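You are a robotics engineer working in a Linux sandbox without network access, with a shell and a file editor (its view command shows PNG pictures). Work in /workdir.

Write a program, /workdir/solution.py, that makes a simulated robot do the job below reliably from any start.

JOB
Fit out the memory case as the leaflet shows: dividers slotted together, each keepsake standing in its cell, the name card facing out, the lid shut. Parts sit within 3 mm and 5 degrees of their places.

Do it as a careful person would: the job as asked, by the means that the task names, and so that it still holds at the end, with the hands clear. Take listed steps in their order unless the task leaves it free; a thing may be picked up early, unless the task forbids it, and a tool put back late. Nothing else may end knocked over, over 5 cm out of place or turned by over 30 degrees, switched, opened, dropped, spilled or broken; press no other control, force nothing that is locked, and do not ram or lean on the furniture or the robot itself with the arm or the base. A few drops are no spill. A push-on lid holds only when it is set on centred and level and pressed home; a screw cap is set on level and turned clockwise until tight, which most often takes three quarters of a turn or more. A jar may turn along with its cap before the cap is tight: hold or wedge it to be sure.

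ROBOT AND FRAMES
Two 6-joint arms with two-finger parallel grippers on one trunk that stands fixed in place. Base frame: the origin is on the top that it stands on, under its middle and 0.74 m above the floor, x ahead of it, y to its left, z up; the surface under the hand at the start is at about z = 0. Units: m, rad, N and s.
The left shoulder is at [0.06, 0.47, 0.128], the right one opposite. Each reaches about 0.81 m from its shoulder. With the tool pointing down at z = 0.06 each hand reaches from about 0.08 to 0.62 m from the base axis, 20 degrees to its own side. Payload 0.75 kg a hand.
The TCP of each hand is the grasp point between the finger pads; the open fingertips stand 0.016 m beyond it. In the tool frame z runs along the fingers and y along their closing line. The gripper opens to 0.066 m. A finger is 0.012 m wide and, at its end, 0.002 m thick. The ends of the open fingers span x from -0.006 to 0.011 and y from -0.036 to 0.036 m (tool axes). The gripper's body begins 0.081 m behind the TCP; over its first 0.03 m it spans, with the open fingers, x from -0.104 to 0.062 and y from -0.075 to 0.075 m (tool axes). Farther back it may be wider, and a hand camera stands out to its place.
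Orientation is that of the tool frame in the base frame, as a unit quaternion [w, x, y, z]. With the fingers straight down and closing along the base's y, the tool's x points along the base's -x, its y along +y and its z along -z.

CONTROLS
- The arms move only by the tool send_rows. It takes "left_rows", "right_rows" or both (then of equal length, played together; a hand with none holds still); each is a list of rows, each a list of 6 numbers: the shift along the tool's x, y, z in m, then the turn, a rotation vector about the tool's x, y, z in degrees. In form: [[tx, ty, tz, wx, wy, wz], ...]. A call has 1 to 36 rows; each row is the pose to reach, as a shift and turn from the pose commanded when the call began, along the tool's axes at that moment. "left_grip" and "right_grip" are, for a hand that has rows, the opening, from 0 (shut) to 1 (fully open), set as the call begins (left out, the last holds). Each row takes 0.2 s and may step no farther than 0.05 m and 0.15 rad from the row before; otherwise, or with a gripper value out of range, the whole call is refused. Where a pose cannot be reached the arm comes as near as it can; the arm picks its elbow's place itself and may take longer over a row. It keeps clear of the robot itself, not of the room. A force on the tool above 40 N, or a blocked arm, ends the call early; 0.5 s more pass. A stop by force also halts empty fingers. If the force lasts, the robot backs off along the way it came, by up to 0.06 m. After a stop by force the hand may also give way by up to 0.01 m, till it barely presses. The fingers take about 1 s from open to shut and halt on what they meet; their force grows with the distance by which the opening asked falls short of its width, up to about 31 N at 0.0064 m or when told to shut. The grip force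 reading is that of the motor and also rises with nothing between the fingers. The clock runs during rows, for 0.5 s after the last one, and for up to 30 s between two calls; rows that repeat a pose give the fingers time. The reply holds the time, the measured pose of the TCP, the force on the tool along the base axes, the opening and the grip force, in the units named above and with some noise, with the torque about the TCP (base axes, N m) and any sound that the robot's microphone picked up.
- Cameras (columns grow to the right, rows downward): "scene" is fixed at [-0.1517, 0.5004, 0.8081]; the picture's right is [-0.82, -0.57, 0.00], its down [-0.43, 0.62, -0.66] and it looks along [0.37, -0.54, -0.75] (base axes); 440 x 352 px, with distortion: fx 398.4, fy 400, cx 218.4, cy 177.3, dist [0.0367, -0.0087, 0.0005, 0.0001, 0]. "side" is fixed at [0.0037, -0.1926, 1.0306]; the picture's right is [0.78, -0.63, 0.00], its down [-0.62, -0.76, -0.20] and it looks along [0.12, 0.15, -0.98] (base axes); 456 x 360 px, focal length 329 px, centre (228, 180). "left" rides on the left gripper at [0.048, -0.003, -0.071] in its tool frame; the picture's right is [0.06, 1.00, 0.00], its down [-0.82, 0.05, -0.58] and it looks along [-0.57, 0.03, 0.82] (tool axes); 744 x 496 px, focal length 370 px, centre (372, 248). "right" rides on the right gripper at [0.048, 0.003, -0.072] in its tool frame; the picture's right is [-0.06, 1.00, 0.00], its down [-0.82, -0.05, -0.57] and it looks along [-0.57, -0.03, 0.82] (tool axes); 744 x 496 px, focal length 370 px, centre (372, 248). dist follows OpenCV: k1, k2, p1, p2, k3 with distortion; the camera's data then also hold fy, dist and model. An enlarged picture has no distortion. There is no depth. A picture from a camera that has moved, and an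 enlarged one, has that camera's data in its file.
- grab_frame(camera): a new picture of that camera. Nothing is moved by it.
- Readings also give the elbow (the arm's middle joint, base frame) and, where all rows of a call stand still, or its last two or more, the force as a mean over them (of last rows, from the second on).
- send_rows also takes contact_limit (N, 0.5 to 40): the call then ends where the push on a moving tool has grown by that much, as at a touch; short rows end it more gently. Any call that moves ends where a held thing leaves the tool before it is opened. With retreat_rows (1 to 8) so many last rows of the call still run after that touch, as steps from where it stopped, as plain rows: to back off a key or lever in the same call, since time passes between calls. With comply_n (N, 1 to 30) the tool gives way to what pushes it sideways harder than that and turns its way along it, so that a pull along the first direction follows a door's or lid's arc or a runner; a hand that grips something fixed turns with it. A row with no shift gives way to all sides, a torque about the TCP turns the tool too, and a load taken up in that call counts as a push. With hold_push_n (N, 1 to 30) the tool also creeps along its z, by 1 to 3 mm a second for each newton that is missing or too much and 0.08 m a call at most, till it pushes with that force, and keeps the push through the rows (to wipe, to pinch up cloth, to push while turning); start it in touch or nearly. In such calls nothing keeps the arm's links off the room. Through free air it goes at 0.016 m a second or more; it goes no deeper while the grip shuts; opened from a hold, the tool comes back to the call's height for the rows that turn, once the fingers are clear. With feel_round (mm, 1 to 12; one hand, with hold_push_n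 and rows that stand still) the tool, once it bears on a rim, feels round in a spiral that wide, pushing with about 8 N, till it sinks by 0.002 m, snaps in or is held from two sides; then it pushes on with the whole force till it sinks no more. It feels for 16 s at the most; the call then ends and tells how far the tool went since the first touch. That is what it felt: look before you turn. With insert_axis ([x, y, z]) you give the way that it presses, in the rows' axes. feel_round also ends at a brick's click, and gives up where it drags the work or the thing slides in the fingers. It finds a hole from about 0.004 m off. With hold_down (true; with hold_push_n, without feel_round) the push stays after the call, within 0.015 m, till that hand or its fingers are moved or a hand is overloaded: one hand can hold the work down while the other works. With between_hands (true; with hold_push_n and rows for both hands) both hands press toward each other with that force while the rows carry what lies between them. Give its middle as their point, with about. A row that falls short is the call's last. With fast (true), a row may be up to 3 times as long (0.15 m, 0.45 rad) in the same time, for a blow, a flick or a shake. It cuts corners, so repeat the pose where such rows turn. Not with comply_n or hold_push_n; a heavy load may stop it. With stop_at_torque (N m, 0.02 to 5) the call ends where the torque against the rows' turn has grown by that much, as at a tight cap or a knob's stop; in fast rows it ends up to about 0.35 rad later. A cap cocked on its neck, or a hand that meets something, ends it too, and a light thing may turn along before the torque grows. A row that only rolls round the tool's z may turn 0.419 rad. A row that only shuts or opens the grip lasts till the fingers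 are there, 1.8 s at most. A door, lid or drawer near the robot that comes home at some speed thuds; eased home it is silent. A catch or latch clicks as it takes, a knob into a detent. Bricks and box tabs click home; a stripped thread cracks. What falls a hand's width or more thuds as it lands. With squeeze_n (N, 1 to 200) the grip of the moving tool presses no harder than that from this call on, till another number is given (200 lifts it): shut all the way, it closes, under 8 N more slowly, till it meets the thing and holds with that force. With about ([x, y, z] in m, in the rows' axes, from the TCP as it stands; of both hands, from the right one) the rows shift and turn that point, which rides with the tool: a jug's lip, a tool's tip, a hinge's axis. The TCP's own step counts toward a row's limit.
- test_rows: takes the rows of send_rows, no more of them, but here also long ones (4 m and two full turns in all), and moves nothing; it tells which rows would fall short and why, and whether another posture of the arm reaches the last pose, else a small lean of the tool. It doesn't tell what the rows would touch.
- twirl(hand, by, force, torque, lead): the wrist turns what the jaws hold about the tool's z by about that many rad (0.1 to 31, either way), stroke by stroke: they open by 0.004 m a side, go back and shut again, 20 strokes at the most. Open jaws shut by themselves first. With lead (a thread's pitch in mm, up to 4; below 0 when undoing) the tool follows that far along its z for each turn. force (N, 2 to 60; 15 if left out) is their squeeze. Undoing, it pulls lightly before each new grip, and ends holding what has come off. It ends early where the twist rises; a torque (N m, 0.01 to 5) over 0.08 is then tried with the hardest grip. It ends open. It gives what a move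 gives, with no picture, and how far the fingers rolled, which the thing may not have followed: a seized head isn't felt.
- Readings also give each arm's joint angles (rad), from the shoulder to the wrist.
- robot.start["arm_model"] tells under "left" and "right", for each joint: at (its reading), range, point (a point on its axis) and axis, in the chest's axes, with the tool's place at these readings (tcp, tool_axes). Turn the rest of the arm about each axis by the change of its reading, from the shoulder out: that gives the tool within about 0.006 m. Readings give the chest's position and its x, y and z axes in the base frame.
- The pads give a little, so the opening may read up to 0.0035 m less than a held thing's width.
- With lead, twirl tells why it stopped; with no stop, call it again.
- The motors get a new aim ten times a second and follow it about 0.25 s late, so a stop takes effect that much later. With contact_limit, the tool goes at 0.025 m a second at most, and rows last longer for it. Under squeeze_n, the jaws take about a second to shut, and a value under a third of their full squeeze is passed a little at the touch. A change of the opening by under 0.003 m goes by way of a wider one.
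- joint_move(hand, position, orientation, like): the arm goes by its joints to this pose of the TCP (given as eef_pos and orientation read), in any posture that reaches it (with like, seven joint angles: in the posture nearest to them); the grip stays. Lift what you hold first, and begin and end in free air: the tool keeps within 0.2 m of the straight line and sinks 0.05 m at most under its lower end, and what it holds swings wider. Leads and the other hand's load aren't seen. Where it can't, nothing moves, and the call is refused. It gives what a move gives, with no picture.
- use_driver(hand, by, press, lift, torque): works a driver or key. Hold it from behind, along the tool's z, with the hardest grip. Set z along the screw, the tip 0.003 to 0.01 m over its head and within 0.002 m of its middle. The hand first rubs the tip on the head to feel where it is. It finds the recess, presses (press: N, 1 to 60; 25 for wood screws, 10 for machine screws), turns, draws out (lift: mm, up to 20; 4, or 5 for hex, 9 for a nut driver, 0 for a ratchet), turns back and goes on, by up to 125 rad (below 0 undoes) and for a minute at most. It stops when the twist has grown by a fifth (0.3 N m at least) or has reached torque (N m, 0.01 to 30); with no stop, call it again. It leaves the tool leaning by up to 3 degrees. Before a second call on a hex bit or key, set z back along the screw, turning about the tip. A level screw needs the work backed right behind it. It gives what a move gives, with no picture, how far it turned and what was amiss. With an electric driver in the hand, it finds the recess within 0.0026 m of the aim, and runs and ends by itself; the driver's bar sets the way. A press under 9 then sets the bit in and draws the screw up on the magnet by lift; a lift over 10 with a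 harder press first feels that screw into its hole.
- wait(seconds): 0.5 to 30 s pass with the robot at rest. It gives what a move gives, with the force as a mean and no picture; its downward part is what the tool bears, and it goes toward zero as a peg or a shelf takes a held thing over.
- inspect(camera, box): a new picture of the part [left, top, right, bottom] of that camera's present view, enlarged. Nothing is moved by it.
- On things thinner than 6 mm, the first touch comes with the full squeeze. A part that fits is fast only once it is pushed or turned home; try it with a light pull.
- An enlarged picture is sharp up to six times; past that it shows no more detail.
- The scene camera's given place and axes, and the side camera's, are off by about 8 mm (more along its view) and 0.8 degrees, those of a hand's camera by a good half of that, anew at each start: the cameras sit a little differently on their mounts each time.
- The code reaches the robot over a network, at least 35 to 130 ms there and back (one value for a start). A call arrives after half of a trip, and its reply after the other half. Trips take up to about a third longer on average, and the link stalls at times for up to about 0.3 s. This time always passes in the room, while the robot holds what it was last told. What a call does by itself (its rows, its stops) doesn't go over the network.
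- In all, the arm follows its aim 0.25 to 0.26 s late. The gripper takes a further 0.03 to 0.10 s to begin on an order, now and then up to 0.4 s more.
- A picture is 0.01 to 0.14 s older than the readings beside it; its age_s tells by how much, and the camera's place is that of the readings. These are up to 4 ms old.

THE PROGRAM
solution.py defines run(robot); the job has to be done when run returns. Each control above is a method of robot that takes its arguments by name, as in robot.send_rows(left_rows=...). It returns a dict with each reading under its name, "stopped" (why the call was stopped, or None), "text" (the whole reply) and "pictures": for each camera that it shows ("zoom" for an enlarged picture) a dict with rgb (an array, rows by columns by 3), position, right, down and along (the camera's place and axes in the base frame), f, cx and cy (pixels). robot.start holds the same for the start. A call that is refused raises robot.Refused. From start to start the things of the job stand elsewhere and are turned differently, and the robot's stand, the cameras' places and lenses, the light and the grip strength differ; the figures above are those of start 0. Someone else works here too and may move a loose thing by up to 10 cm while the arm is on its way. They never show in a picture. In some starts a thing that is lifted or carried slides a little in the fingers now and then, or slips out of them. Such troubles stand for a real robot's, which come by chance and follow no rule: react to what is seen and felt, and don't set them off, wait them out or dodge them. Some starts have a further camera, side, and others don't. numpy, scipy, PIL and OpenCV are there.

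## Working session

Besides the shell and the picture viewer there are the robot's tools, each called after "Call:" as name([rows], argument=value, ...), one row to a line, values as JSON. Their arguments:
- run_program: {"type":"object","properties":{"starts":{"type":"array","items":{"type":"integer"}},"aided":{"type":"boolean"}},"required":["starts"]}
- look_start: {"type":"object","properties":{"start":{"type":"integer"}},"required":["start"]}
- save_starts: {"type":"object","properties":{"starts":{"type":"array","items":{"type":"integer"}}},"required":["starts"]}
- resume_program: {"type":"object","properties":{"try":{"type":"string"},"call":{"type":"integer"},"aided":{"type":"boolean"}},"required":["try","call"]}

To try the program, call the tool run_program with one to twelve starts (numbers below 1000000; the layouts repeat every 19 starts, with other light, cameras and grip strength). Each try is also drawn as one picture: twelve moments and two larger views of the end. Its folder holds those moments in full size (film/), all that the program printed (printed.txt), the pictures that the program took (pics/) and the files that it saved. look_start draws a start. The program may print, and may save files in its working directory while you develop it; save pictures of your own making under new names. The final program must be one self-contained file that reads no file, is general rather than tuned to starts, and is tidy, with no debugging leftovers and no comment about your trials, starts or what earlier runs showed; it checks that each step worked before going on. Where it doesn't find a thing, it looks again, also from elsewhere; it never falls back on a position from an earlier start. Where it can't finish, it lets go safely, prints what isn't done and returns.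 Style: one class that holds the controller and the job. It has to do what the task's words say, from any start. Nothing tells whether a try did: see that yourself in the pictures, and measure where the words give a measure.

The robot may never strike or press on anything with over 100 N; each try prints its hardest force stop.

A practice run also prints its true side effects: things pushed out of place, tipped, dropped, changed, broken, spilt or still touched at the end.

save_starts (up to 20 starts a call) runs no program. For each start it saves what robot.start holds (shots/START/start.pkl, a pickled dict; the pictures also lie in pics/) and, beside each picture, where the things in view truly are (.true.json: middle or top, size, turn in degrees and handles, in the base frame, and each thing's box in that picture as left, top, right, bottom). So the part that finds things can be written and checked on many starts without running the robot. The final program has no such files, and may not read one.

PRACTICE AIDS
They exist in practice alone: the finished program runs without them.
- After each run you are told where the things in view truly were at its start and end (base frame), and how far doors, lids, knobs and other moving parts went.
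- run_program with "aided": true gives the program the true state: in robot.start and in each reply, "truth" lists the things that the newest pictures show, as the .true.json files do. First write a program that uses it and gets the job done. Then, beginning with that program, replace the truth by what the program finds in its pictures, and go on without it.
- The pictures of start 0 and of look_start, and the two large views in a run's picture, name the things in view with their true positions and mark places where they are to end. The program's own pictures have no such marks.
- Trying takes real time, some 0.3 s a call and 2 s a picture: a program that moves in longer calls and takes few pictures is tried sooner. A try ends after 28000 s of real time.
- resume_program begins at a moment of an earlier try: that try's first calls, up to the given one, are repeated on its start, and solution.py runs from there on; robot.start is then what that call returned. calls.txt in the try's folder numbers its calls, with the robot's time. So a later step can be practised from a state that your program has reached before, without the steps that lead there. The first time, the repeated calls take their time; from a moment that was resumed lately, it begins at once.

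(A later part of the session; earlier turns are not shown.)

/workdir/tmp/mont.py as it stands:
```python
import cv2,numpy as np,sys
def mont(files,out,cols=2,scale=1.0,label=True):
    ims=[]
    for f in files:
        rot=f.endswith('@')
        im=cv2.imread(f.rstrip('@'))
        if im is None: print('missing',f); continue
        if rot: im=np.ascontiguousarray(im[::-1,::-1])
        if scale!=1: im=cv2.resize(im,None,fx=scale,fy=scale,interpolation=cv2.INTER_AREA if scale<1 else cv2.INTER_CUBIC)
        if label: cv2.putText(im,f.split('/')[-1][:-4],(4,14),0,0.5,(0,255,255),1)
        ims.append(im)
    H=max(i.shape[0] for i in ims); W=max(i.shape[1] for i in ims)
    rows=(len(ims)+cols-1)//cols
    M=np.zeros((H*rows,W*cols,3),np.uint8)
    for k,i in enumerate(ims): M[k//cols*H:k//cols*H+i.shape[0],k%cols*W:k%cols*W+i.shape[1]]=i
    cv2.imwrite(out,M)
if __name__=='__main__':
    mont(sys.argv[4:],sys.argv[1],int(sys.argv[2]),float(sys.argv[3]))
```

View /workdir/tmp/a.png

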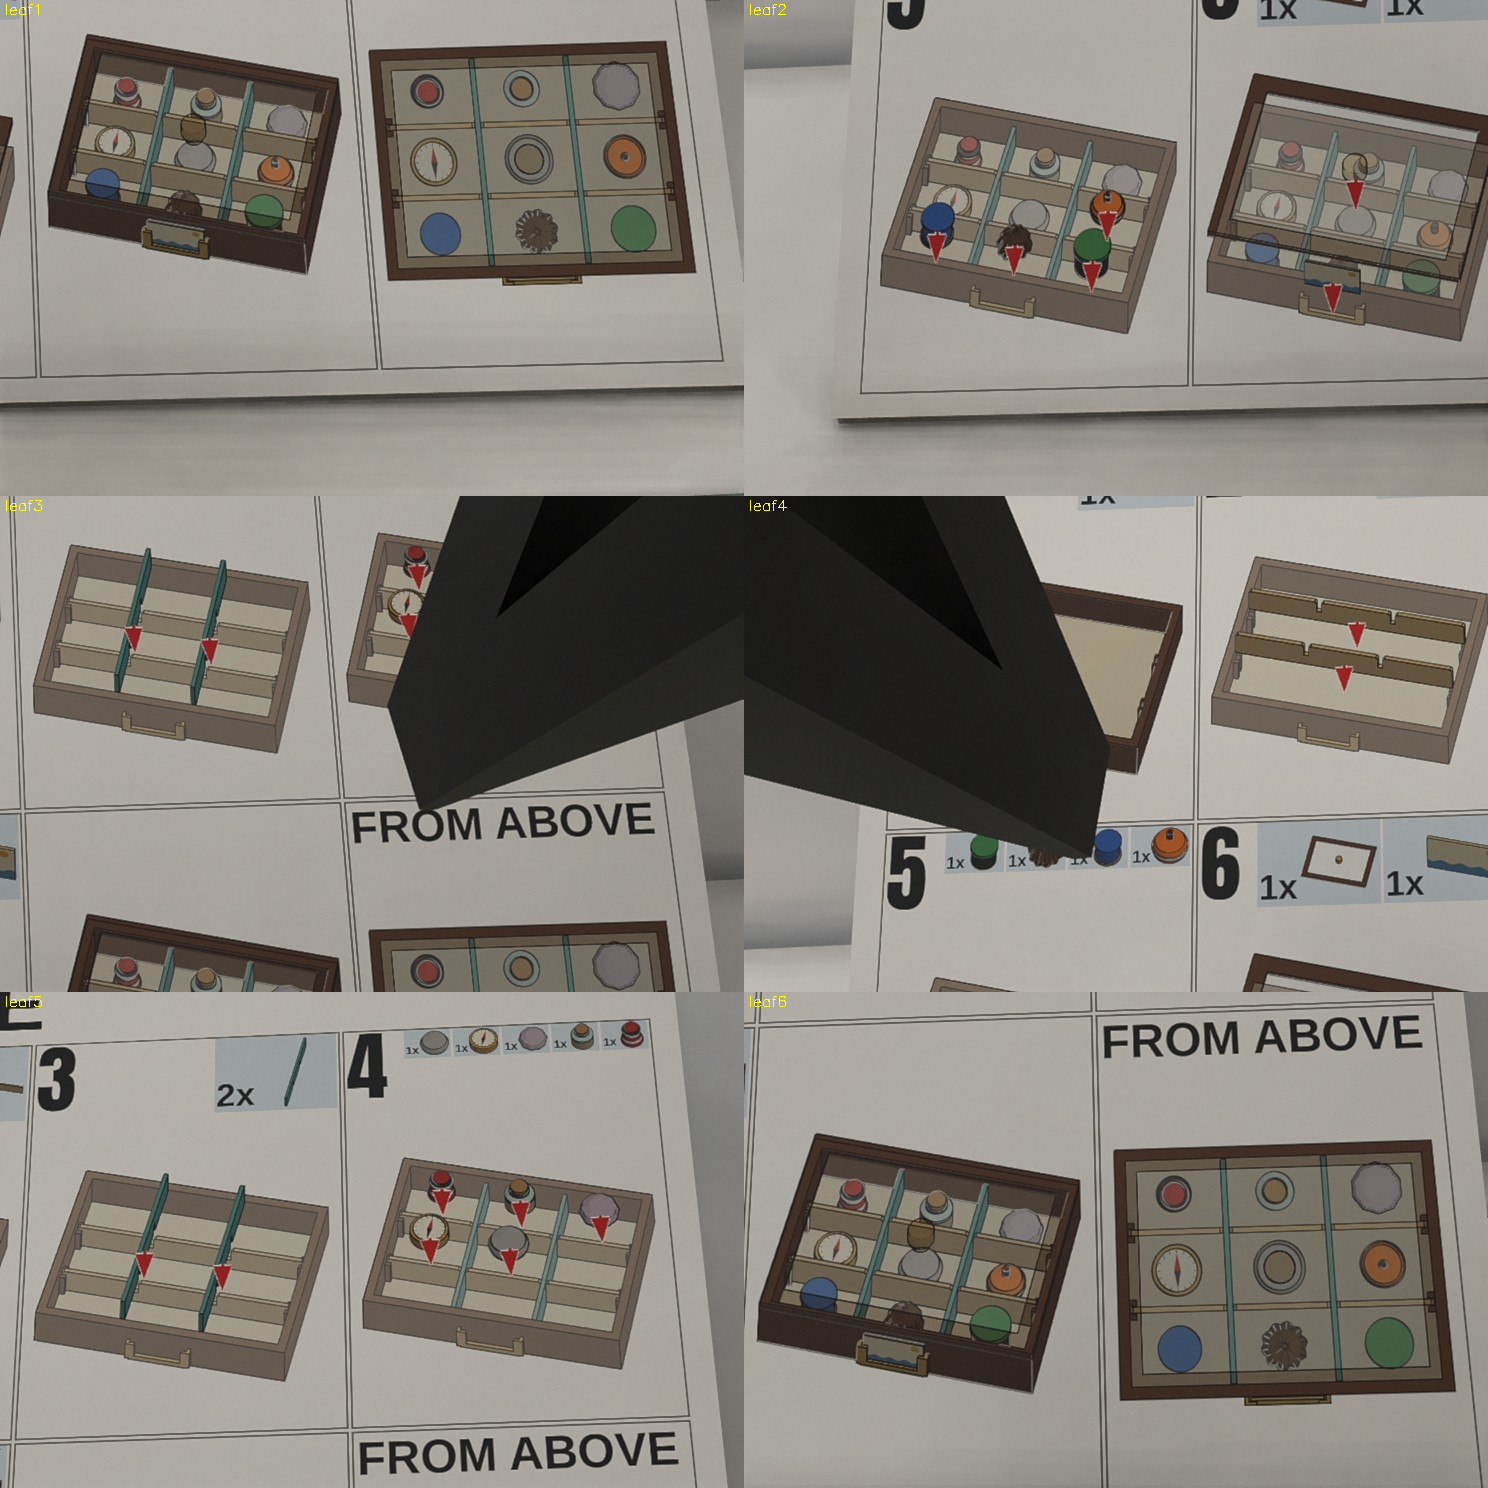

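View /workdir/tmp/b.png

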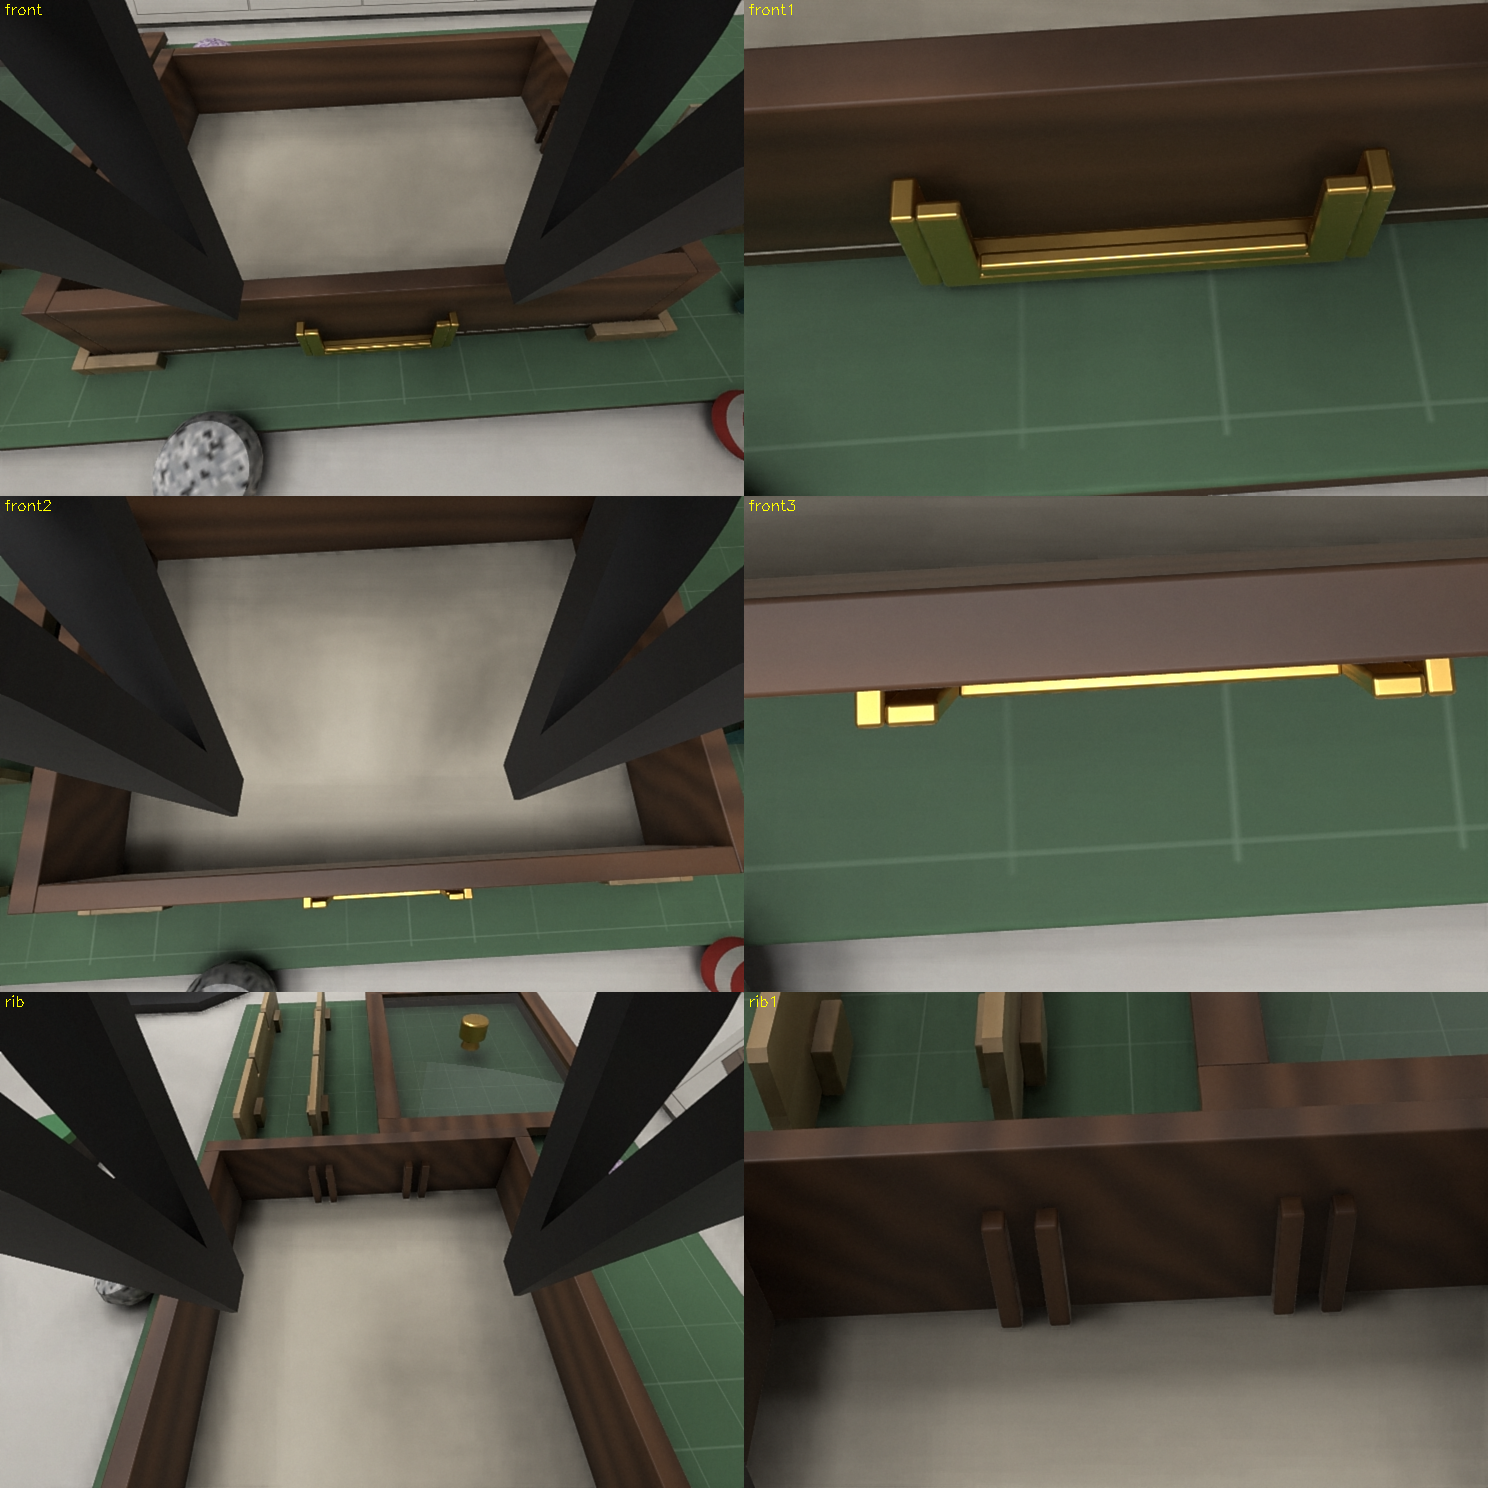

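View /workdir/tmp/c.png

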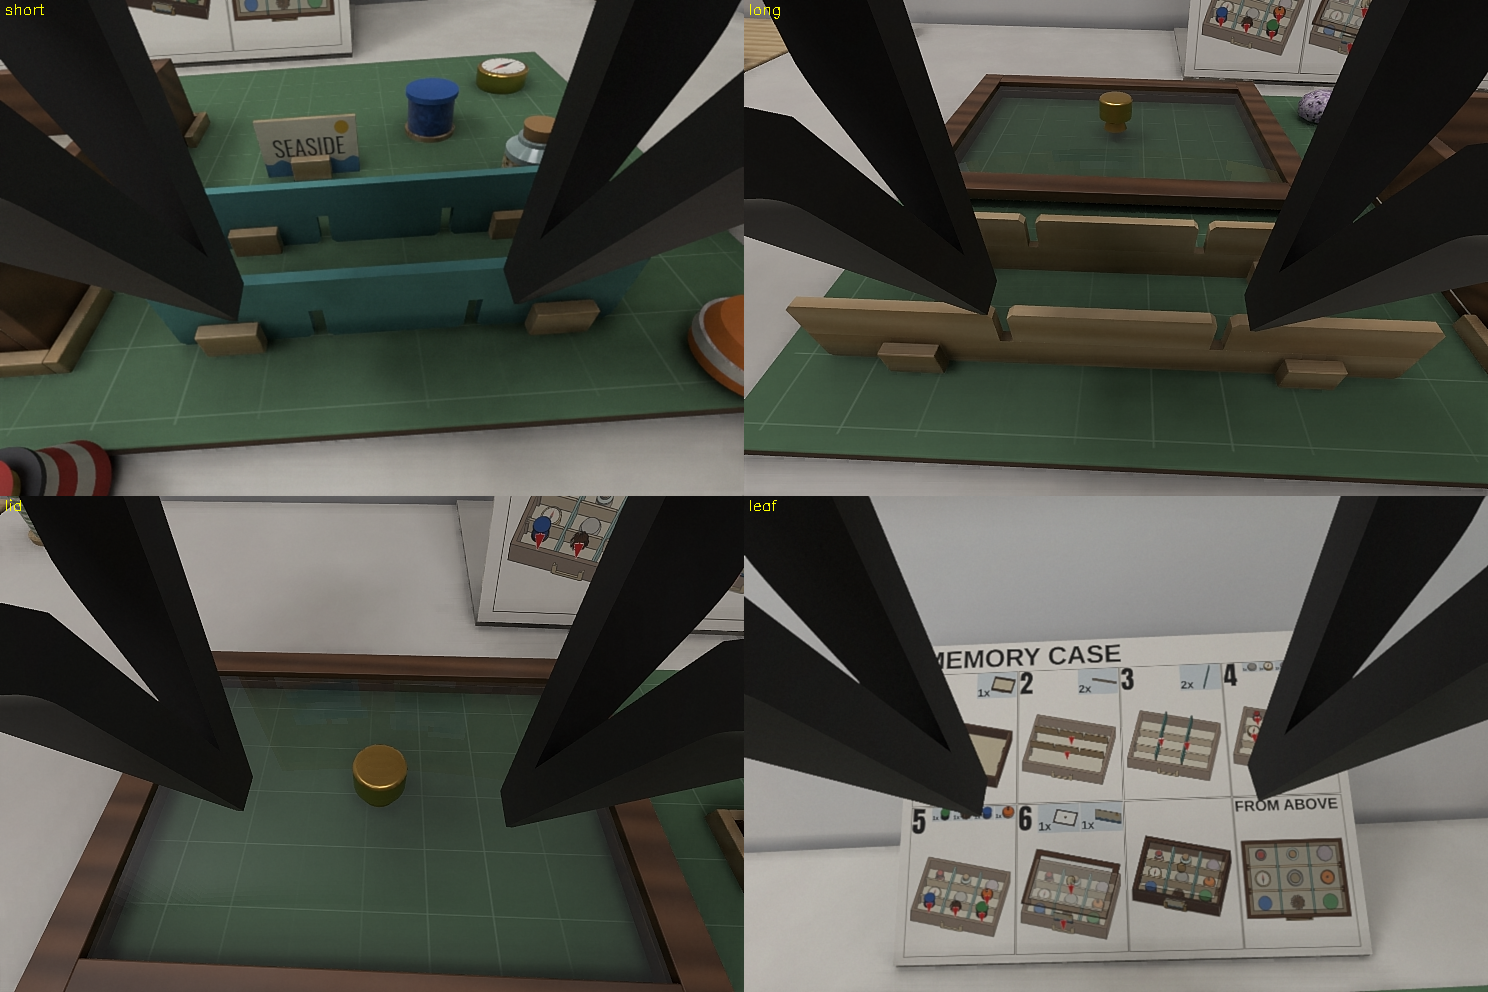

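Call:
save_starts(starts=[19,20,21,22,23,24,25,26,27,28,29,30,31,32,33,34,35,36,37])

```text
shots/19: start.pkl, pics/000_scene.true.json, pics/000_right.true.json, pics/000_left.true.json, pics/000_side.true.json
shots/20: start.pkl, pics/000_scene.true.json, pics/000_right.true.json, pics/000_left.true.json, pics/000_side.true.json
shots/21: start.pkl, pics/000_scene.true.json, pics/000_right.true.json, pics/000_left.true.json, pics/000_side.true.json
shots/22: start.pkl, pics/000_scene.true.json, pics/000_right.true.json, pics/000_left.true.json, pics/000_side.true.json
shots/23: start.pkl, pics/000_scene.true.json, pics/000_right.true.json, pics/000_left.true.json, pics/000_side.true.json
shots/24: start.pkl, pics/000_scene.true.json, pics/000_right.true.json, pics/000_left.true.json, pics/000_side.true.json
shots/25: start.pkl, pics/000_scene.true.json, pics/000_right.true.json, pics/000_left.true.json, pics/000_side.true.json
shots/26: start.pkl, pics/000_scene.true.json, pics/000_right.true.json, pics/000_left.true.json, pics/000_side.true.json
shots/27: start.pkl, pics/000_scene.true.json, pics/000_right.true.json, pics/000_left.true.json, pics/000_side.true.json
shots/28: start.pkl, pics/000_scene.true.json, pics/000_right.true.json, pics/000_left.true.json, pics/000_side.true.json
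shots/29: start.pkl, pics/000_scene.true.json, pics/000_right.true.json, pics/000_left.true.json, pics/000_side.true.json
shots/30: start.pkl, pics/000_scene.true.json, pics/000_right.true.json, pics/000_left.true.json, pics/000_side.true.json
shots/31: start.pkl, pics/000_scene.true.json, pics/000_right.true.json, pics/000_left.true.json, pics/000_side.true.json
shots/32: start.pkl, pics/000_scene.true.json, pics/000_right.true.json, pics/000_left.true.json, pics/000_side.true.json
shots/33: start.pkl, pics/000_scene.true.json, pics/000_right.true.json, pics/000_left.true.json, pics/000_side.true.json
shots/34: start.pkl, pics/000_scene.true.json, pics/000_right.true.json, pics/000_left.true.json, pics/000_side.true.json
shots/35: start.pkl, pics/000_scene.true.json, pics/000_right.true.json, pics/000_left.true.json, pics/000_side.true.json
shots/36: start.pkl, pics/000_scene.true.json, pics/000_right.true.json, pics/000_left.true.json, pics/000_side.true.json
shots/37: start.pkl, pics/000_scene.true.json, pics/000_right.true.json, pics/000_left.true.json, pics/000_side.true.json
```

```bash
cd /workdir; ls -la --time-style=full-iso runs/003_start0 | head -30; cat > tmp/cams.py <<'E'
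import pickle,numpy as np,cv2
from scipy.spatial.transform import Rotation as Ro
np.set_printoptions(precision=4,suppress=True,linewidth=200)
def qR(q): return Ro.from_quat([q[1],q[2],q[3],q[0]]).as_matrix()
for s in range(38):
    d=pickle.load(open(f'shots/{s}/start.pkl','rb'))
    o=f'{s} '
    for k,v in d['pictures'].items():
        o+=f"| {k} {v['rgb'].shape[1]}x{v['rgb'].shape[0]} f{v['f']:.0f} {'D' if 'dist' in v else ''}"
        if k in('left','right'):
            R=qR(d[k+'_orientation']); o+=str((R.T@(v['position']-d[k+'_eef_pos'])*1000).round(1))+str((R.T@v['along']).round(2))
        else: o+=str(v['position'].round(2))
    print(o)
E
python3 tmp/cams.py; python3 tmp/mont.py tmp/a.png 4 0.65 $(for s in $(seq 0 18); do echo shots/$s/pics/000_right.png@; done)
```

```text
total 24948
drwxr-xr-x 4 agent agent    4096 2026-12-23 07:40:45.930173851 +0000 .
drwxr-xr-x 4 agent agent    4096 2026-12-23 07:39:52.038176271 +0000 ..
-rw-r--r-- 1 agent agent     612 1970-01-01 00:00:00.000000000 +0000 calls.txt
drwxr-xr-x 2 agent agent    4096 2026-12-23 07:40:45.922173851 +0000 film
-rw-r--r-- 1 agent agent 1117724 1970-01-01 00:00:00.000000000 +0000 film.png
-rw-r--r-- 1 agent agent 1107592 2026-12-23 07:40:10.877871829 +0000 front.pkl
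-rw-r--r-- 1 agent agent  393482 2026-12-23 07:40:10.894175424 +0000 front.png
-rw-r--r-- 1 agent agent 1107592 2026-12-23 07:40:11.592067423 +0000 front1.pkl
-rw-r--r-- 1 agent agent  344473 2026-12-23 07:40:11.606175392 +0000 front1.png
-rw-r--r-- 1 agent agent 1107592 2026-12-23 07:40:16.074240994 +0000 front2.pkl
-rw-r--r-- 1 agent agent  375660 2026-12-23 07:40:16.090175191 +0000 front2.png
-rw-r--r-- 1 agent agent 1107592 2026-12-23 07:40:16.810068991 +0000 front3.pkl
-rw-r--r-- 1 agent agent  339756 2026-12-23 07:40:16.834175157 +0000 front3.png
-rw-r--r-- 1 agent agent 1107592 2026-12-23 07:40:00.090175909 +0000 leaf.pkl
-rw-r--r-- 1 agent agent  449774 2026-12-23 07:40:00.114175908 +0000 leaf.png
-rw-r--r-- 1 agent agent 1107592 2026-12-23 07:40:00.834285346 +0000 leaf1.pkl
-rw-r--r-- 1 agent agent  458359 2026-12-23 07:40:00.862175874 +0000 leaf1.png
-rw-r--r-- 1 agent agent 1107592 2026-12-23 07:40:01.614602915 +0000 leaf2.pkl
-rw-r--r-- 1 agent agent  451678 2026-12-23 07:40:01.638175840 +0000 leaf2.png
-rw-r--r-- 1 agent agent 1107592 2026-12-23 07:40:02.398745995 +0000 leaf3.pkl
-rw-r--r-- 1 agent agent  460761 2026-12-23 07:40:02.414175805 +0000 leaf3.png
-rw-r--r-- 1 agent agent 1107592 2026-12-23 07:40:03.178780143 +0000 leaf4.pkl
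-rw-r--r-- 1 agent agent  424957 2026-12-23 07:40:03.194175770 +0000 leaf4.png
-rw-r--r-- 1 agent agent 1107592 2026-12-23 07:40:05.822175652 +0000 leaf5.pkl
-rw-r--r-- 1 agent agent  480050 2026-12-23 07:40:05.838175651 +0000 leaf5.png
-rw-r--r-- 1 agent agent 1107592 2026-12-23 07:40:06.494950363 +0000 leaf6.pkl
-rw-r--r-- 1 agent agent  484642 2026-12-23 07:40:06.510175621 +0000 leaf6.png
-rw-r--r-- 1 agent agent 1107592 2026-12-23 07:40:38.778130328 +0000 lid.pkl
-rw-r--r-- 1 agent agent  377836 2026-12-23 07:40:38.790174171 +0000 lid.png
0 | scene 440x352 f398 D[-0.15  0.5   0.81]| right 744x496 f370 [ 47.5   3.6 -71.1][-0.57 -0.03  0.82]| left 744x496 f370 [ 48.5  -3.1 -72. ][-0.58  0.03  0.82]| side 456x360 f329 [ 0.   -0.19  1.03]
1 | scene 440x352 f423 D[0.45 0.74 0.64]| right 744x496 f370 [ 48.6   3.  -70.7][-0.57 -0.04  0.82]| left 744x496 f370 [ 47.   -3.5 -71.9][-0.57  0.03  0.82]| side 456x360 f339 [0.03 0.05 1.07]
2 | scene 440x352 f464 D[0.47 1.08 0.83]| right 744x496 f370 [ 47.2   2.4 -71.2][-0.57 -0.03  0.82]| left 744x496 f370 [ 47.4  -2.  -71.5][-0.57  0.03  0.82]| side 456x360 f494 [-0.04 -0.03  1.04]
3 | scene 440x352 f404 D[0.61 0.62 0.62]| right 744x496 f370 [ 47.9   2.8 -71. ][-0.57 -0.04  0.82]| left 744x496 f370 [ 46.7  -3.2 -71.6][-0.57  0.03  0.82]| side 456x360 f396 [ 0.1  -0.03  1.06]
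4 | scene 440x352 f464 D[-0.48  0.71  0.97]| right 744x496 f370 [ 47.3   3.3 -71.3][-0.57 -0.03  0.82]| left 744x496 f370 [ 48.3  -3.  -71.8][-0.57  0.04  0.82]| side 456x360 f383 [-0.    0.16  1.05]
5 | scene 440x352 f404 D[-0.08  0.63  0.89]| right 744x496 f370 [ 47.2   2.  -71.1][-0.57 -0.03  0.82]| left 744x496 f370 [ 46.8  -2.4 -71.9][-0.57  0.03  0.82]| side 456x360 f364 [0.03 0.11 1.15]
6 | scene 440x352 f401 D[0.52 0.79 0.68]| right 744x496 f370 [ 47.    2.8 -71. ][-0.58 -0.04  0.82]| left 744x496 f370 [ 47.4  -2.2 -71.9][-0.57  0.03  0.82]| side 456x360 f349 [0.01 0.16 1.1 ]
7 | scene 440x352 f382 D[-0.06  0.54  0.81]| right 744x496 f370 [ 47.5   1.8 -70.9][-0.57 -0.03  0.82]| left 744x496 f370 [ 46.4  -2.2 -72.1][-0.57  0.03  0.82]| side 456x360 f399 [ 0.04 -0.14  1.06]
8 | scene 440x352 f418 D[0.49 0.72 0.64]| right 744x496 f370 [ 47.1   3.6 -71.2][-0.57 -0.03  0.82]| left 744x496 f370 [ 48.4  -2.8 -71.9][-0.57  0.03  0.82]| side 456x360 f494 [-0.17  0.24  1.35]
9 | scene 440x352 f464 D[-0.37  0.95  1.48]| right 744x496 f370 [ 47.    3.3 -71. ][-0.57 -0.03  0.82]| left 744x496 f370 [ 48.3  -2.7 -72. ][-0.57  0.03  0.82]| side 456x360 f477 [-0.09  0.02  1.08]
10 | scene 440x352 f385 D[0.31 0.79 0.8 ]| right 744x496 f370 [ 47.1   2.9 -71.2][-0.58 -0.04  0.82]| left 744x496 f370 [ 47.8  -2.4 -71.8][-0.57  0.03  0.82]| side 456x360 f420 [-0.11  0.14  1.09]
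11 | scene 440x352 f388 D[0.62 0.58 0.64]| right 744x496 f370 [ 48.    3.  -70.9][-0.57 -0.04  0.82]| left 744x496 f370 [ 47.2  -3.7 -71.8][-0.57  0.03  0.82]| side 456x360 f374 [ 0.1  -0.01  1.06]
12 | scene 440x352 f464 D[-0.26  0.67  1.2 ]| right 744x496 f370 [ 47.5   2.4 -71. ][-0.58 -0.03  0.82]| left 744x496 f370 [ 46.9  -2.4 -72. ][-0.57  0.03  0.82]| side 456x360 f417 [ 0.05 -0.02  1.11]
13 | scene 440x352 f464 D[-0.05  0.64  1.2 ]| right 744x496 f370 [ 46.8   2.2 -70.7][-0.57 -0.03  0.82]| left 744x496 f370 [ 47.5  -2.  -71.8][-0.57  0.04  0.82]| side 456x360 f370 [0.34 0.09 1.07]
14 | scene 440x352 f464 D[-0.24  0.62  1.13]| right 744x496 f370 [ 48.1   2.9 -71.2][-0.57 -0.03  0.82]| left 744x496 f370 [ 47.2  -3.4 -71.8][-0.58  0.04  0.82]| side 456x360 f416 [-0.05 -0.11  1.01]
15 | scene 440x352 f403 D[-0.1   0.47  0.88]| right 744x496 f370 [ 48.1   2.6 -71.2][-0.57 -0.03  0.82]| left 744x496 f370 [ 47.   -3.5 -72. ][-0.57  0.03  0.82]| side 456x360 f467 [ 0.38 -0.47  1.34]
16 | scene 440x352 f464 D[-0.25  0.68  1.19]| right 744x496 f370 [ 47.1   2.8 -71.3][-0.57 -0.04  0.82]| left 744x496 f370 [ 48.3  -2.6 -71.7][-0.57  0.03  0.82]| side 456x360 f354 [-0.13  0.02  1.06]
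17 | scene 440x352 f408 D[-0.27  0.47  0.81]| right 744x496 f370 [ 46.8   2.9 -71.2][-0.57 -0.03  0.82]| left 744x496 f370 [ 47.9  -2.2 -71.7][-0.57  0.04  0.82]| side 456x360 f494 [-0.22  1.17  0.45]
18 | scene 440x352 f418 D[-0.22  0.41  0.89]| right 744x496 f370 [ 47.1   3.4 -71.1][-0.57 -0.03  0.82]| left 744x496 f370 [ 48.5  -2.8 -72. ][-0.57  0.03  0.82]| side 456x360 f427 [-0.05 -0.27  1.04]
19 | scene 440x352 f391 D[-0.25 -0.5   0.78]| right 744x496 f370 [ 47.1   3.8 -70.8][-0.57 -0.03  0.82]| left 744x496 f370 [ 48.3  -2.7 -72.2][-0.57  0.03  0.82]| side 456x360 f494 [-0.14  0.16  1.36]
20 | scene 440x352 f434 D[-0.13 -0.4   0.92]| right 744x496 f370 [ 47.1   3.2 -71.1][-0.57 -0.04  0.82]| left 744x496 f370 [ 47.2  -2.6 -69.7][-0.57  0.03  0.82]| side 456x360 f397 [0.27 0.03 1.09]
21 | scene 440x352 f395 D[0.41 0.75 0.71]| right 744x496 f370 [ 47.1   3.2 -71. ][-0.57 -0.04  0.82]| left 744x496 f370 [ 48.3  -2.6 -72.1][-0.57  0.03  0.82]| side 456x360 f433 [-0.02 -0.11  1.04]
22 | scene 440x352 f464 D[0.58 0.87 0.93]| right 744x496 f370 [ 47.    2.7 -71. ][-0.57 -0.03  0.82]| left 744x496 f370 [ 47.6  -2.  -72.1][-0.57  0.03  0.82]| side 456x360 f455 [ 0.06 -0.08  1.05]
23 | scene 440x352 f400 D[-0.06  0.53  0.86]| right 744x496 f370 [ 48.3   3.  -70.7][-0.57 -0.03  0.82]| left 744x496 f370 [ 47.3  -3.4 -71.9][-0.57  0.03  0.82]| side 456x360 f494 [-0.49  1.56  1.48]
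24 | scene 440x352 f394 D[-0.05  0.55  0.96]| right 744x496 f370 [ 47.5   2.2 -70.9][-0.57 -0.03  0.82]| left 744x496 f370 [ 47.   -2.2 -72.1][-0.57  0.04  0.82]| side 456x360 f410 [-0.08 -0.08  1.12]
25 | scene 440x352 f464 D[-0.47  0.86  0.9 ]| right 744x496 f370 [ 47.5   3.2 -71.1][-0.57 -0.04  0.82]| left 744x496 f370 [ 48.1  -3.  -71.6][-0.57  0.03  0.82]| side 456x360 f400 [-0.02  0.1   1.1 ]
26 | scene 440x352 f464 D[-0.17  0.63  1.17]| right 744x496 f370 [ 46.7   2.5 -71. ][-0.58 -0.03  0.82]| left 744x496 f370 [ 46.9  -1.8 -71.9][-0.58  0.03  0.82]| side 456x360 f494 [-0.46  1.38  0.64]
27 | scene 440x352 f384 D[0.37 0.69 0.73]| right 744x496 f370 [ 48.    3.6 -71. ][-0.57 -0.03  0.82]| left 744x496 f370 [ 48.1  -3.6 -72. ][-0.57  0.04  0.82]| side 456x360 f367 [-0.    0.16  1.05]
28 | scene 440x352 f464 D[-0.27  1.17  1.34]| right 744x496 f370 [ 47.6   2.4 -71. ][-0.58 -0.04  0.82]| left 744x496 f370 [ 46.9  -2.7 -71.7][-0.58  0.03  0.82]| side 456x360 f433 [ 0.08 -0.14  1.1 ]
29 | scene 440x352 f464 D[-0.61  0.84  0.83]| right 744x496 f370 [ 47.9   2.1 -70.9][-0.57 -0.03  0.82]| left 744x496 f370 [ 46.7  -2.3 -71.8][-0.57  0.03  0.82]| side 456x360 f414 [-0.09 -0.11  1.09]
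30 | scene 440x352 f464 D[-0.2   0.86  1.44]| right 744x496 f370 [ 48.2   2.5 -71.1][-0.57 -0.03  0.82]| left 744x496 f370 [ 46.8  -3.3 -72.1][-0.57  0.03  0.82]| side 456x360 f433 [-0.1  -0.15  1.  ]
31 | scene 440x352 f419 D[-0.2   0.67  0.71]| right 744x496 f370 [ 47.9   2.1 -71.1][-0.57 -0.03  0.82]| left 744x496 f370 [ 46.9  -2.5 -72. ][-0.57  0.04  0.82]| side 456x360 f421 [ 0.03 -0.03  1.11]
32 | scene 440x352 f422 D[-0.17 -0.47  0.85]| right 744x496 f370 [ 47.4   1.9 -70.8][-0.58 -0.03  0.82]| left 744x496 f370 [ 46.5  -2.  -72.2][-0.57  0.03  0.82]| side 456x360 f352 [0.03 0.22 1.02]
33 | scene 440x352 f464 D[0.55 0.97 0.83]| right 744x496 f370 [ 47.    2.8 -70.9][-0.57 -0.04  0.82]| left 744x496 f370 [ 47.5  -1.9 -72.1][-0.57  0.03  0.82]| side 456x360 f494 [-0.13  0.12  1.35]
34 | scene 440x352 f331 D[0.04 0.65 0.78]| right 744x496 f370 [ 47.8   2.3 -71. ][-0.57 -0.03  0.82]| left 744x496 f370 [ 46.7  -2.9 -72. ][-0.57  0.04  0.82]| side 456x360 f361 [-0.01  0.03  1.05]
35 | scene 440x352 f464 D[-0.16  0.75  1.04]| right 744x496 f370 [ 48.1   2.5 -71. ][-0.57 -0.03  0.82]| left 744x496 f370 [ 47.   -3.2 -72.2][-0.57  0.04  0.82]| side 456x360 f494 [ 0.12 -0.1   1.43]
36 | scene 440x352 f464 D[-0.92  1.52  1.24]| right 744x496 f370 [ 47.    3.  -71.1][-0.57 -0.03  0.82]| left 744x496 f370 [ 48.1  -2.6 -71.8][-0.57  0.04  0.82]| side 456x360 f461 [ 0.34 -0.35  1.41]
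37 | scene 440x352 f453 D[-0.35  0.55  0.64]| right 744x496 f370 [ 46.7   2.4 -71. ][-0.57 -0.03  0.82]| left 744x496 f370 [ 47.4  -1.7 -71.9][-0.57  0.03  0.82]| side 456x360 f428 [-0.05 -0.29  1.03]
```

View /workdir/tmp/a.png

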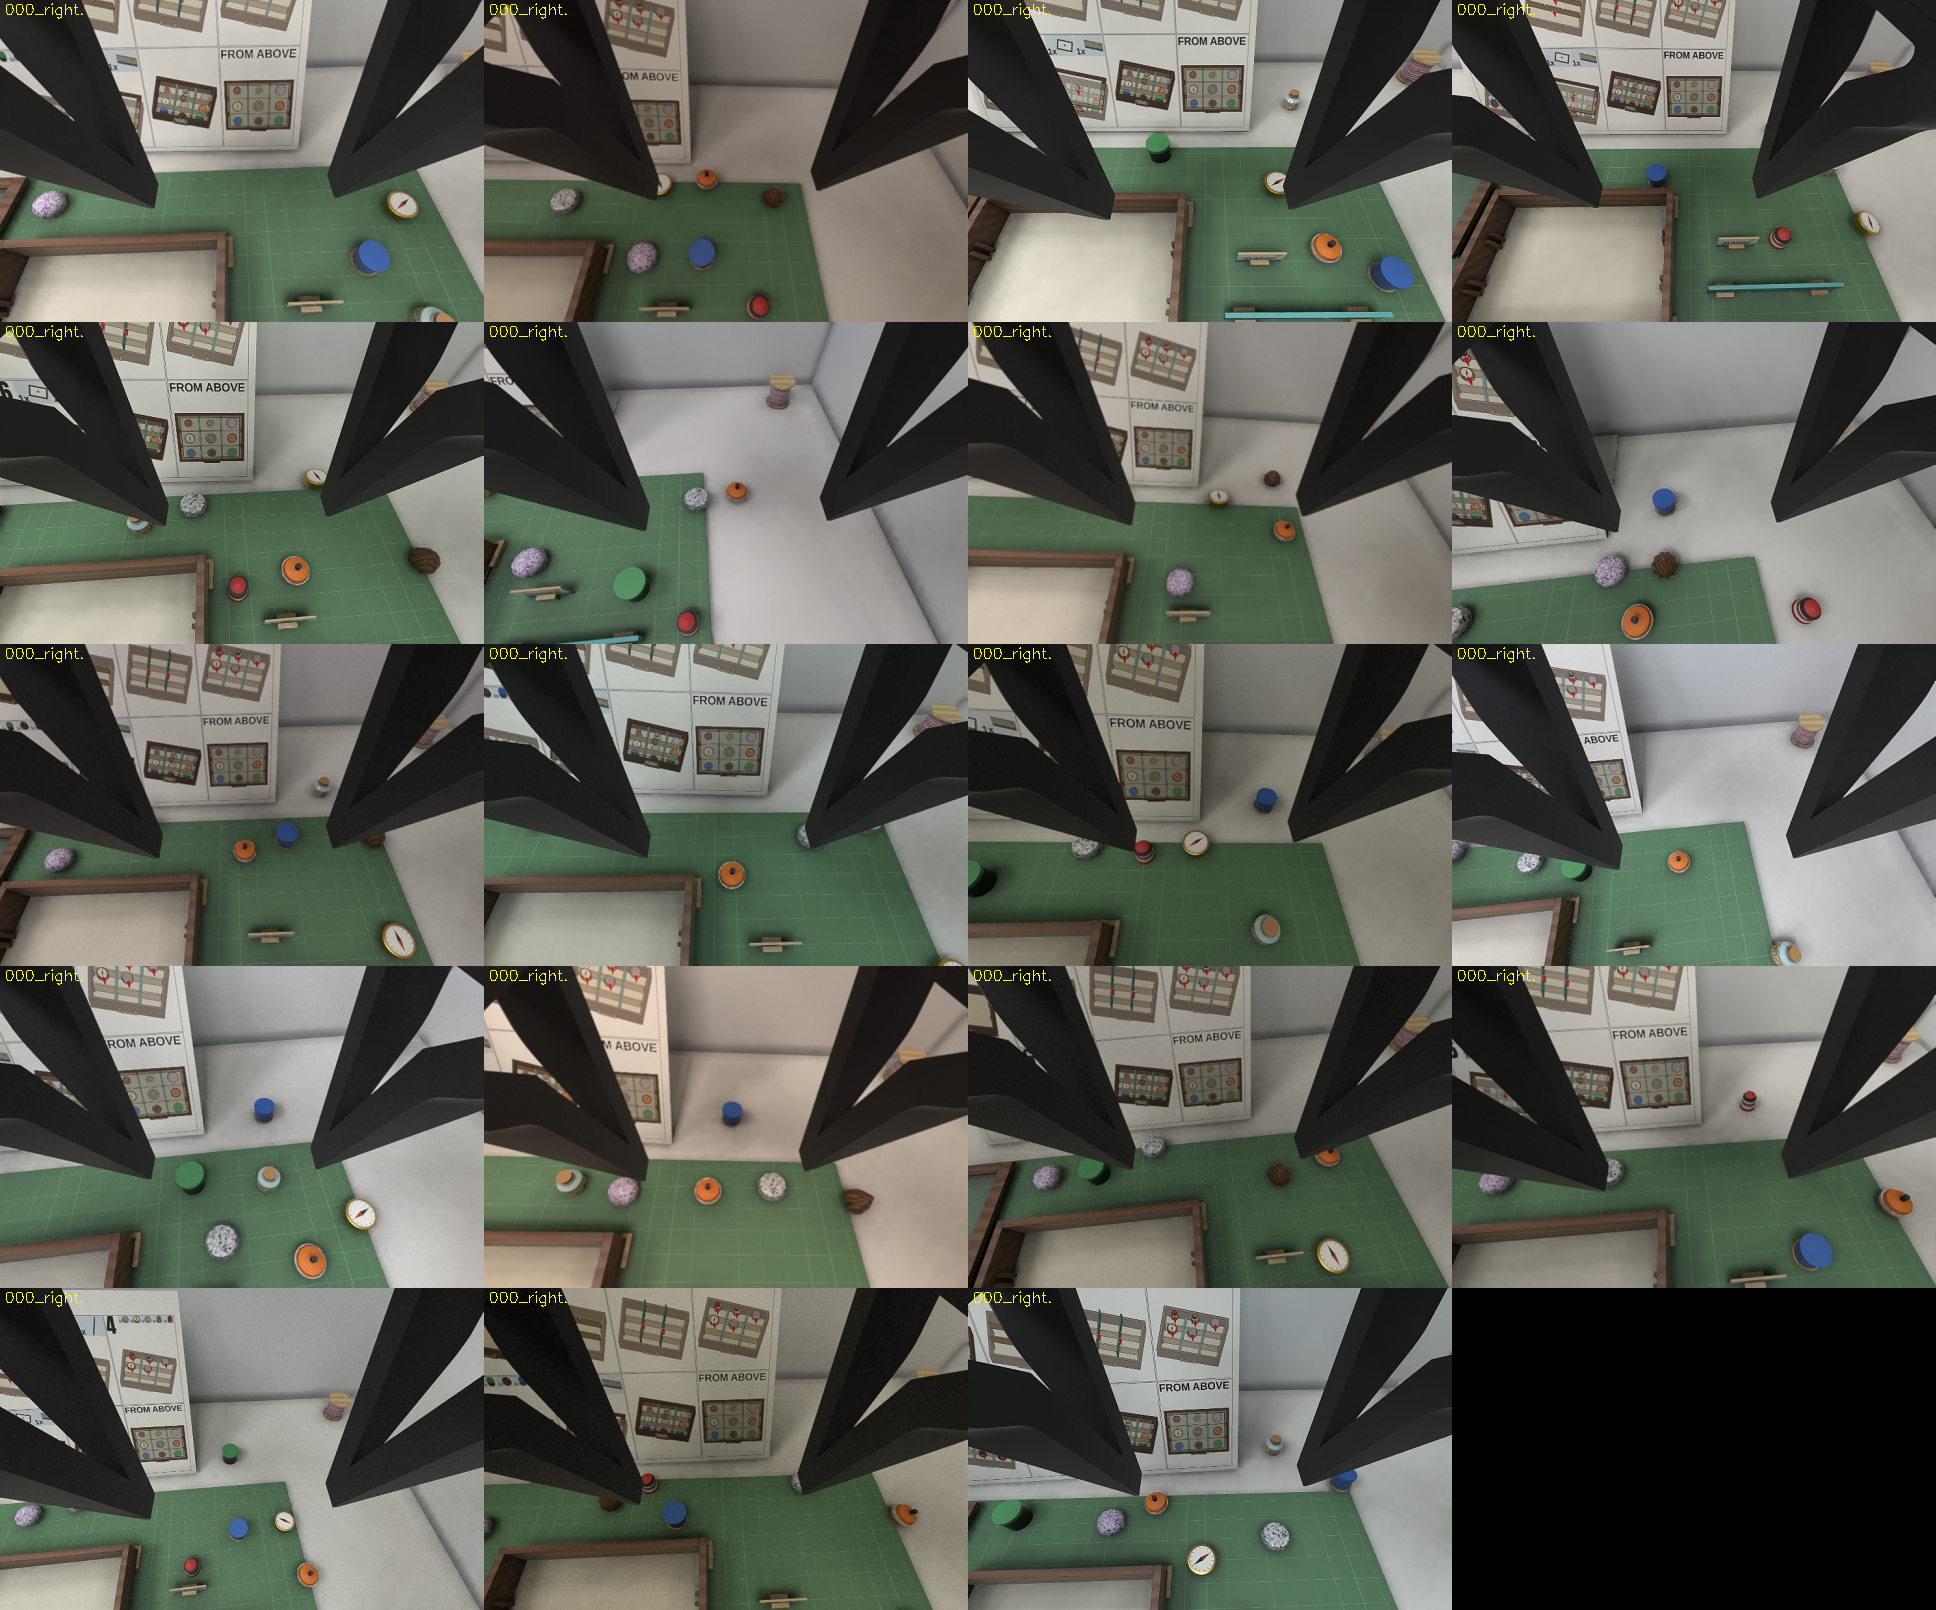

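```bash
cd /workdir
cat > tmp/base.py <<'E'
import numpy as np, cv2, os, sys, pickle, time
from scipy.spatial.transform import Rotation as Ro
np.set_printoptions(precision=4,suppress=True,linewidth=200)
def qR(q): return Ro.from_quat([q[1],q[2],q[3],q[0]]).as_matrix()
DOWN=np.diag([-1.,1,-1])
def ori(yaw=0,pitch=0,roll=0): return Ro.from_euler('z',yaw,degrees=True).as_matrix()@Ro.from_euler('y',pitch,degrees=True).as_matrix()@Ro.from_euler('x',roll,degrees=True).as_matrix()@DOWN
J=[0,1,3,4,5,6]
class Kin:
    def __init__(s,start,h):
        m=start['arm_model'][h]; c=np.array(start['chest position'])
        s.at=np.array(m['at'])[J]; s.pt=np.array(m['point'])[J]+c; s.ax=np.array(m['axis'])[J]; s.ax/=np.linalg.norm(s.ax,axis=1)[:,None]
        s.T=np.eye(4); s.T[:3,3]=np.array(m['tcp'])+c; s.T[:3,:3]=Ro.from_matrix(np.array(m['tool_axes']).T).as_matrix()
    def fk(s,q,jac=False):
        T=np.eye(4); A=[];P=[]
        for i in range(6):
            A.append(T[:3,:3]@s.ax[i]); P.append(T[:3,:3]@s.pt[i]+T[:3,3])
            E=np.eye(4); E[:3,:3]=cv2.Rodrigues(s.ax[i]*(q[i]-s.at[i]))[0]; E[:3,3]=s.pt[i]-E[:3,:3]@s.pt[i]
            T=T@E
        T=T@s.T
        if not jac: return T
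        A=np.array(A);P=np.array(P)
        return T,np.vstack([np.cross(A,T[:3,3]-P).T,A.T])
    def ik(s,p,R,q):
        q=np.array(q,float)
        for i in range(50):
            T,Jm=s.fk(q,True)
            e=np.r_[p-T[:3,3],Ro.from_matrix(R@T[:3,:3].T).as_rotvec()]
            if np.abs(e).max()<1e-7: break
            d=np.linalg.solve(Jm.T@Jm+1e-6*np.eye(6),Jm.T@e); q+=d*min(1,0.3/np.abs(d).max())
        return q
class C:
    def __init__(s,r):
        s.r=r; s.last=r.start; s.log=[]; s.n=0
        s.cmd={h:(np.array(r.start[h+'_eef_pos']),qR(r.start[h+'_orientation'])) for h in('left','right')}
        s.kin={h:Kin(r.start,h) for h in('left','right')}
        pickle.dump(r.start,open('start.pkl','wb'))
    def rec(s,h,tag):
        s.log.append(dict(h=h,tag=tag,cmd=s.cmd[h],rep={k:v for k,v in s.last.items() if k not in('pictures',)}))
        pickle.dump(s.log,open('log.pkl','wb'))
    def path(s,h,poses,tag='',**k):
        p0,R0=s.cmd[h]
        rows=[list(R0.T@(np.array(p)-p0))+list(np.degrees(Ro.from_matrix(R0.T@R).as_rotvec())) for p,R in poses]
        s.last=s.r.send_rows(**{h+'_rows':rows},**k); s.cmd[h]=(np.array(poses[-1][0],float),poses[-1][1]); s.rec(h,tag)
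        return s.last
    def go(s,h,p,R,hold=2,tag='',quiet=False,**k):
        p0,R0=s.cmd[h]; p=np.array(p,float)
        w=Ro.from_matrix(R0.T@R).as_rotvec()
        n=int(max(np.linalg.norm(p-p0)/0.03,np.linalg.norm(w)/0.12))+1
        poses=[(p0+(p-p0)*(i+1)/n,R0@Ro.from_rotvec(w*(i+1)/n).as_matrix()) for i in range(n)]
        s.path(h,poses+[poses[-1]]*hold,tag,**k)
        if not quiet: print(h,'cmd',p,'got',s.last[h+'_eef_pos'],np.degrees(Ro.from_matrix(qR(s.last[h+'_orientation'])@R.T).as_rotvec()).round(2),s.last['stopped'],s.last['time'],s.last[h+'_opening'])
        return s.last
    def grip(s,h,g,**k): return s.path(h,[s.cmd[h]]*2,'grip',**{h+'_grip':g},**k)
    def shot(s,cam,name,box=None):
        r=s.r.grab_frame(camera=cam) if box is None else s.r.inspect(camera=cam,box=[int(b) for b in box])
        p=dict(r['pictures'][cam if box is None else 'zoom']); p['cam']=cam; p['rep']={k:v for k,v in s.last.items() if k!='pictures'}; p['rep2']={k:v for k,v in r.items() if k!='pictures'}
        pickle.dump(p,open(name+'.pkl','wb'))
        im=p['rgb'][...,::-1]
        if cam in('left','right'): im=im[::-1,::-1]
        cv2.imwrite(name+'.png',im); return p
E
cp tmp/base.py solution.py; cat >> solution.py <<'E'
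def run(robot):
    c=C(robot)
    c.go('left',[0.25,0.30,0.2],ori(0,0))
    h='right'; p0=np.array([0.265,-0.03,0.11]); R0=ori(0,0)
    c.go(h,p0,R0)
    K=c.kin[h]; q0=K.ik(p0,R0,np.array(c.last[h+'_joint angles'])[J])
    def gq(q,tag,hold=1):
        T=K.fk(q); c.go(h,T[:3,3],T[:3,:3],hold=hold,tag=tag,quiet=True)
    tri=list(range(1,7))+list(range(5,-7,-1))+list(range(-5,1))
    for k in tri:
        gq(q0+k*np.array([.003,.002,.003,.005,.005,.005]),'all')
    for i in range(3):
        c.last=robot.wait(seconds=2); c.rec(h,'wait')
    for ax in range(3):
        for k in tri[1::2]:
            c.go(h,p0+np.eye(3)[ax]*k*0.0015,R0,hold=1,tag='xyz',quiet=True)
    for rep in range(4):
        gq(q0+(-1)**rep*0.03,'away')
        poses=[]
        for a in [1,-.85,.7,-.55,.4,-.3,.2,-.1,0]:
            T=K.fk(q0+(-1)**(rep//2)*a*np.array([.012,.012,.012,.025,.025,.025])*np.array([1,1,-1,1,1,1])); poses+=[(T[:3,3],T[:3,:3])]*2
        c.path(h,poses,'dither')
    print(c.last['text']); print(c.last.keys())
E
```

```text
(no output)
```

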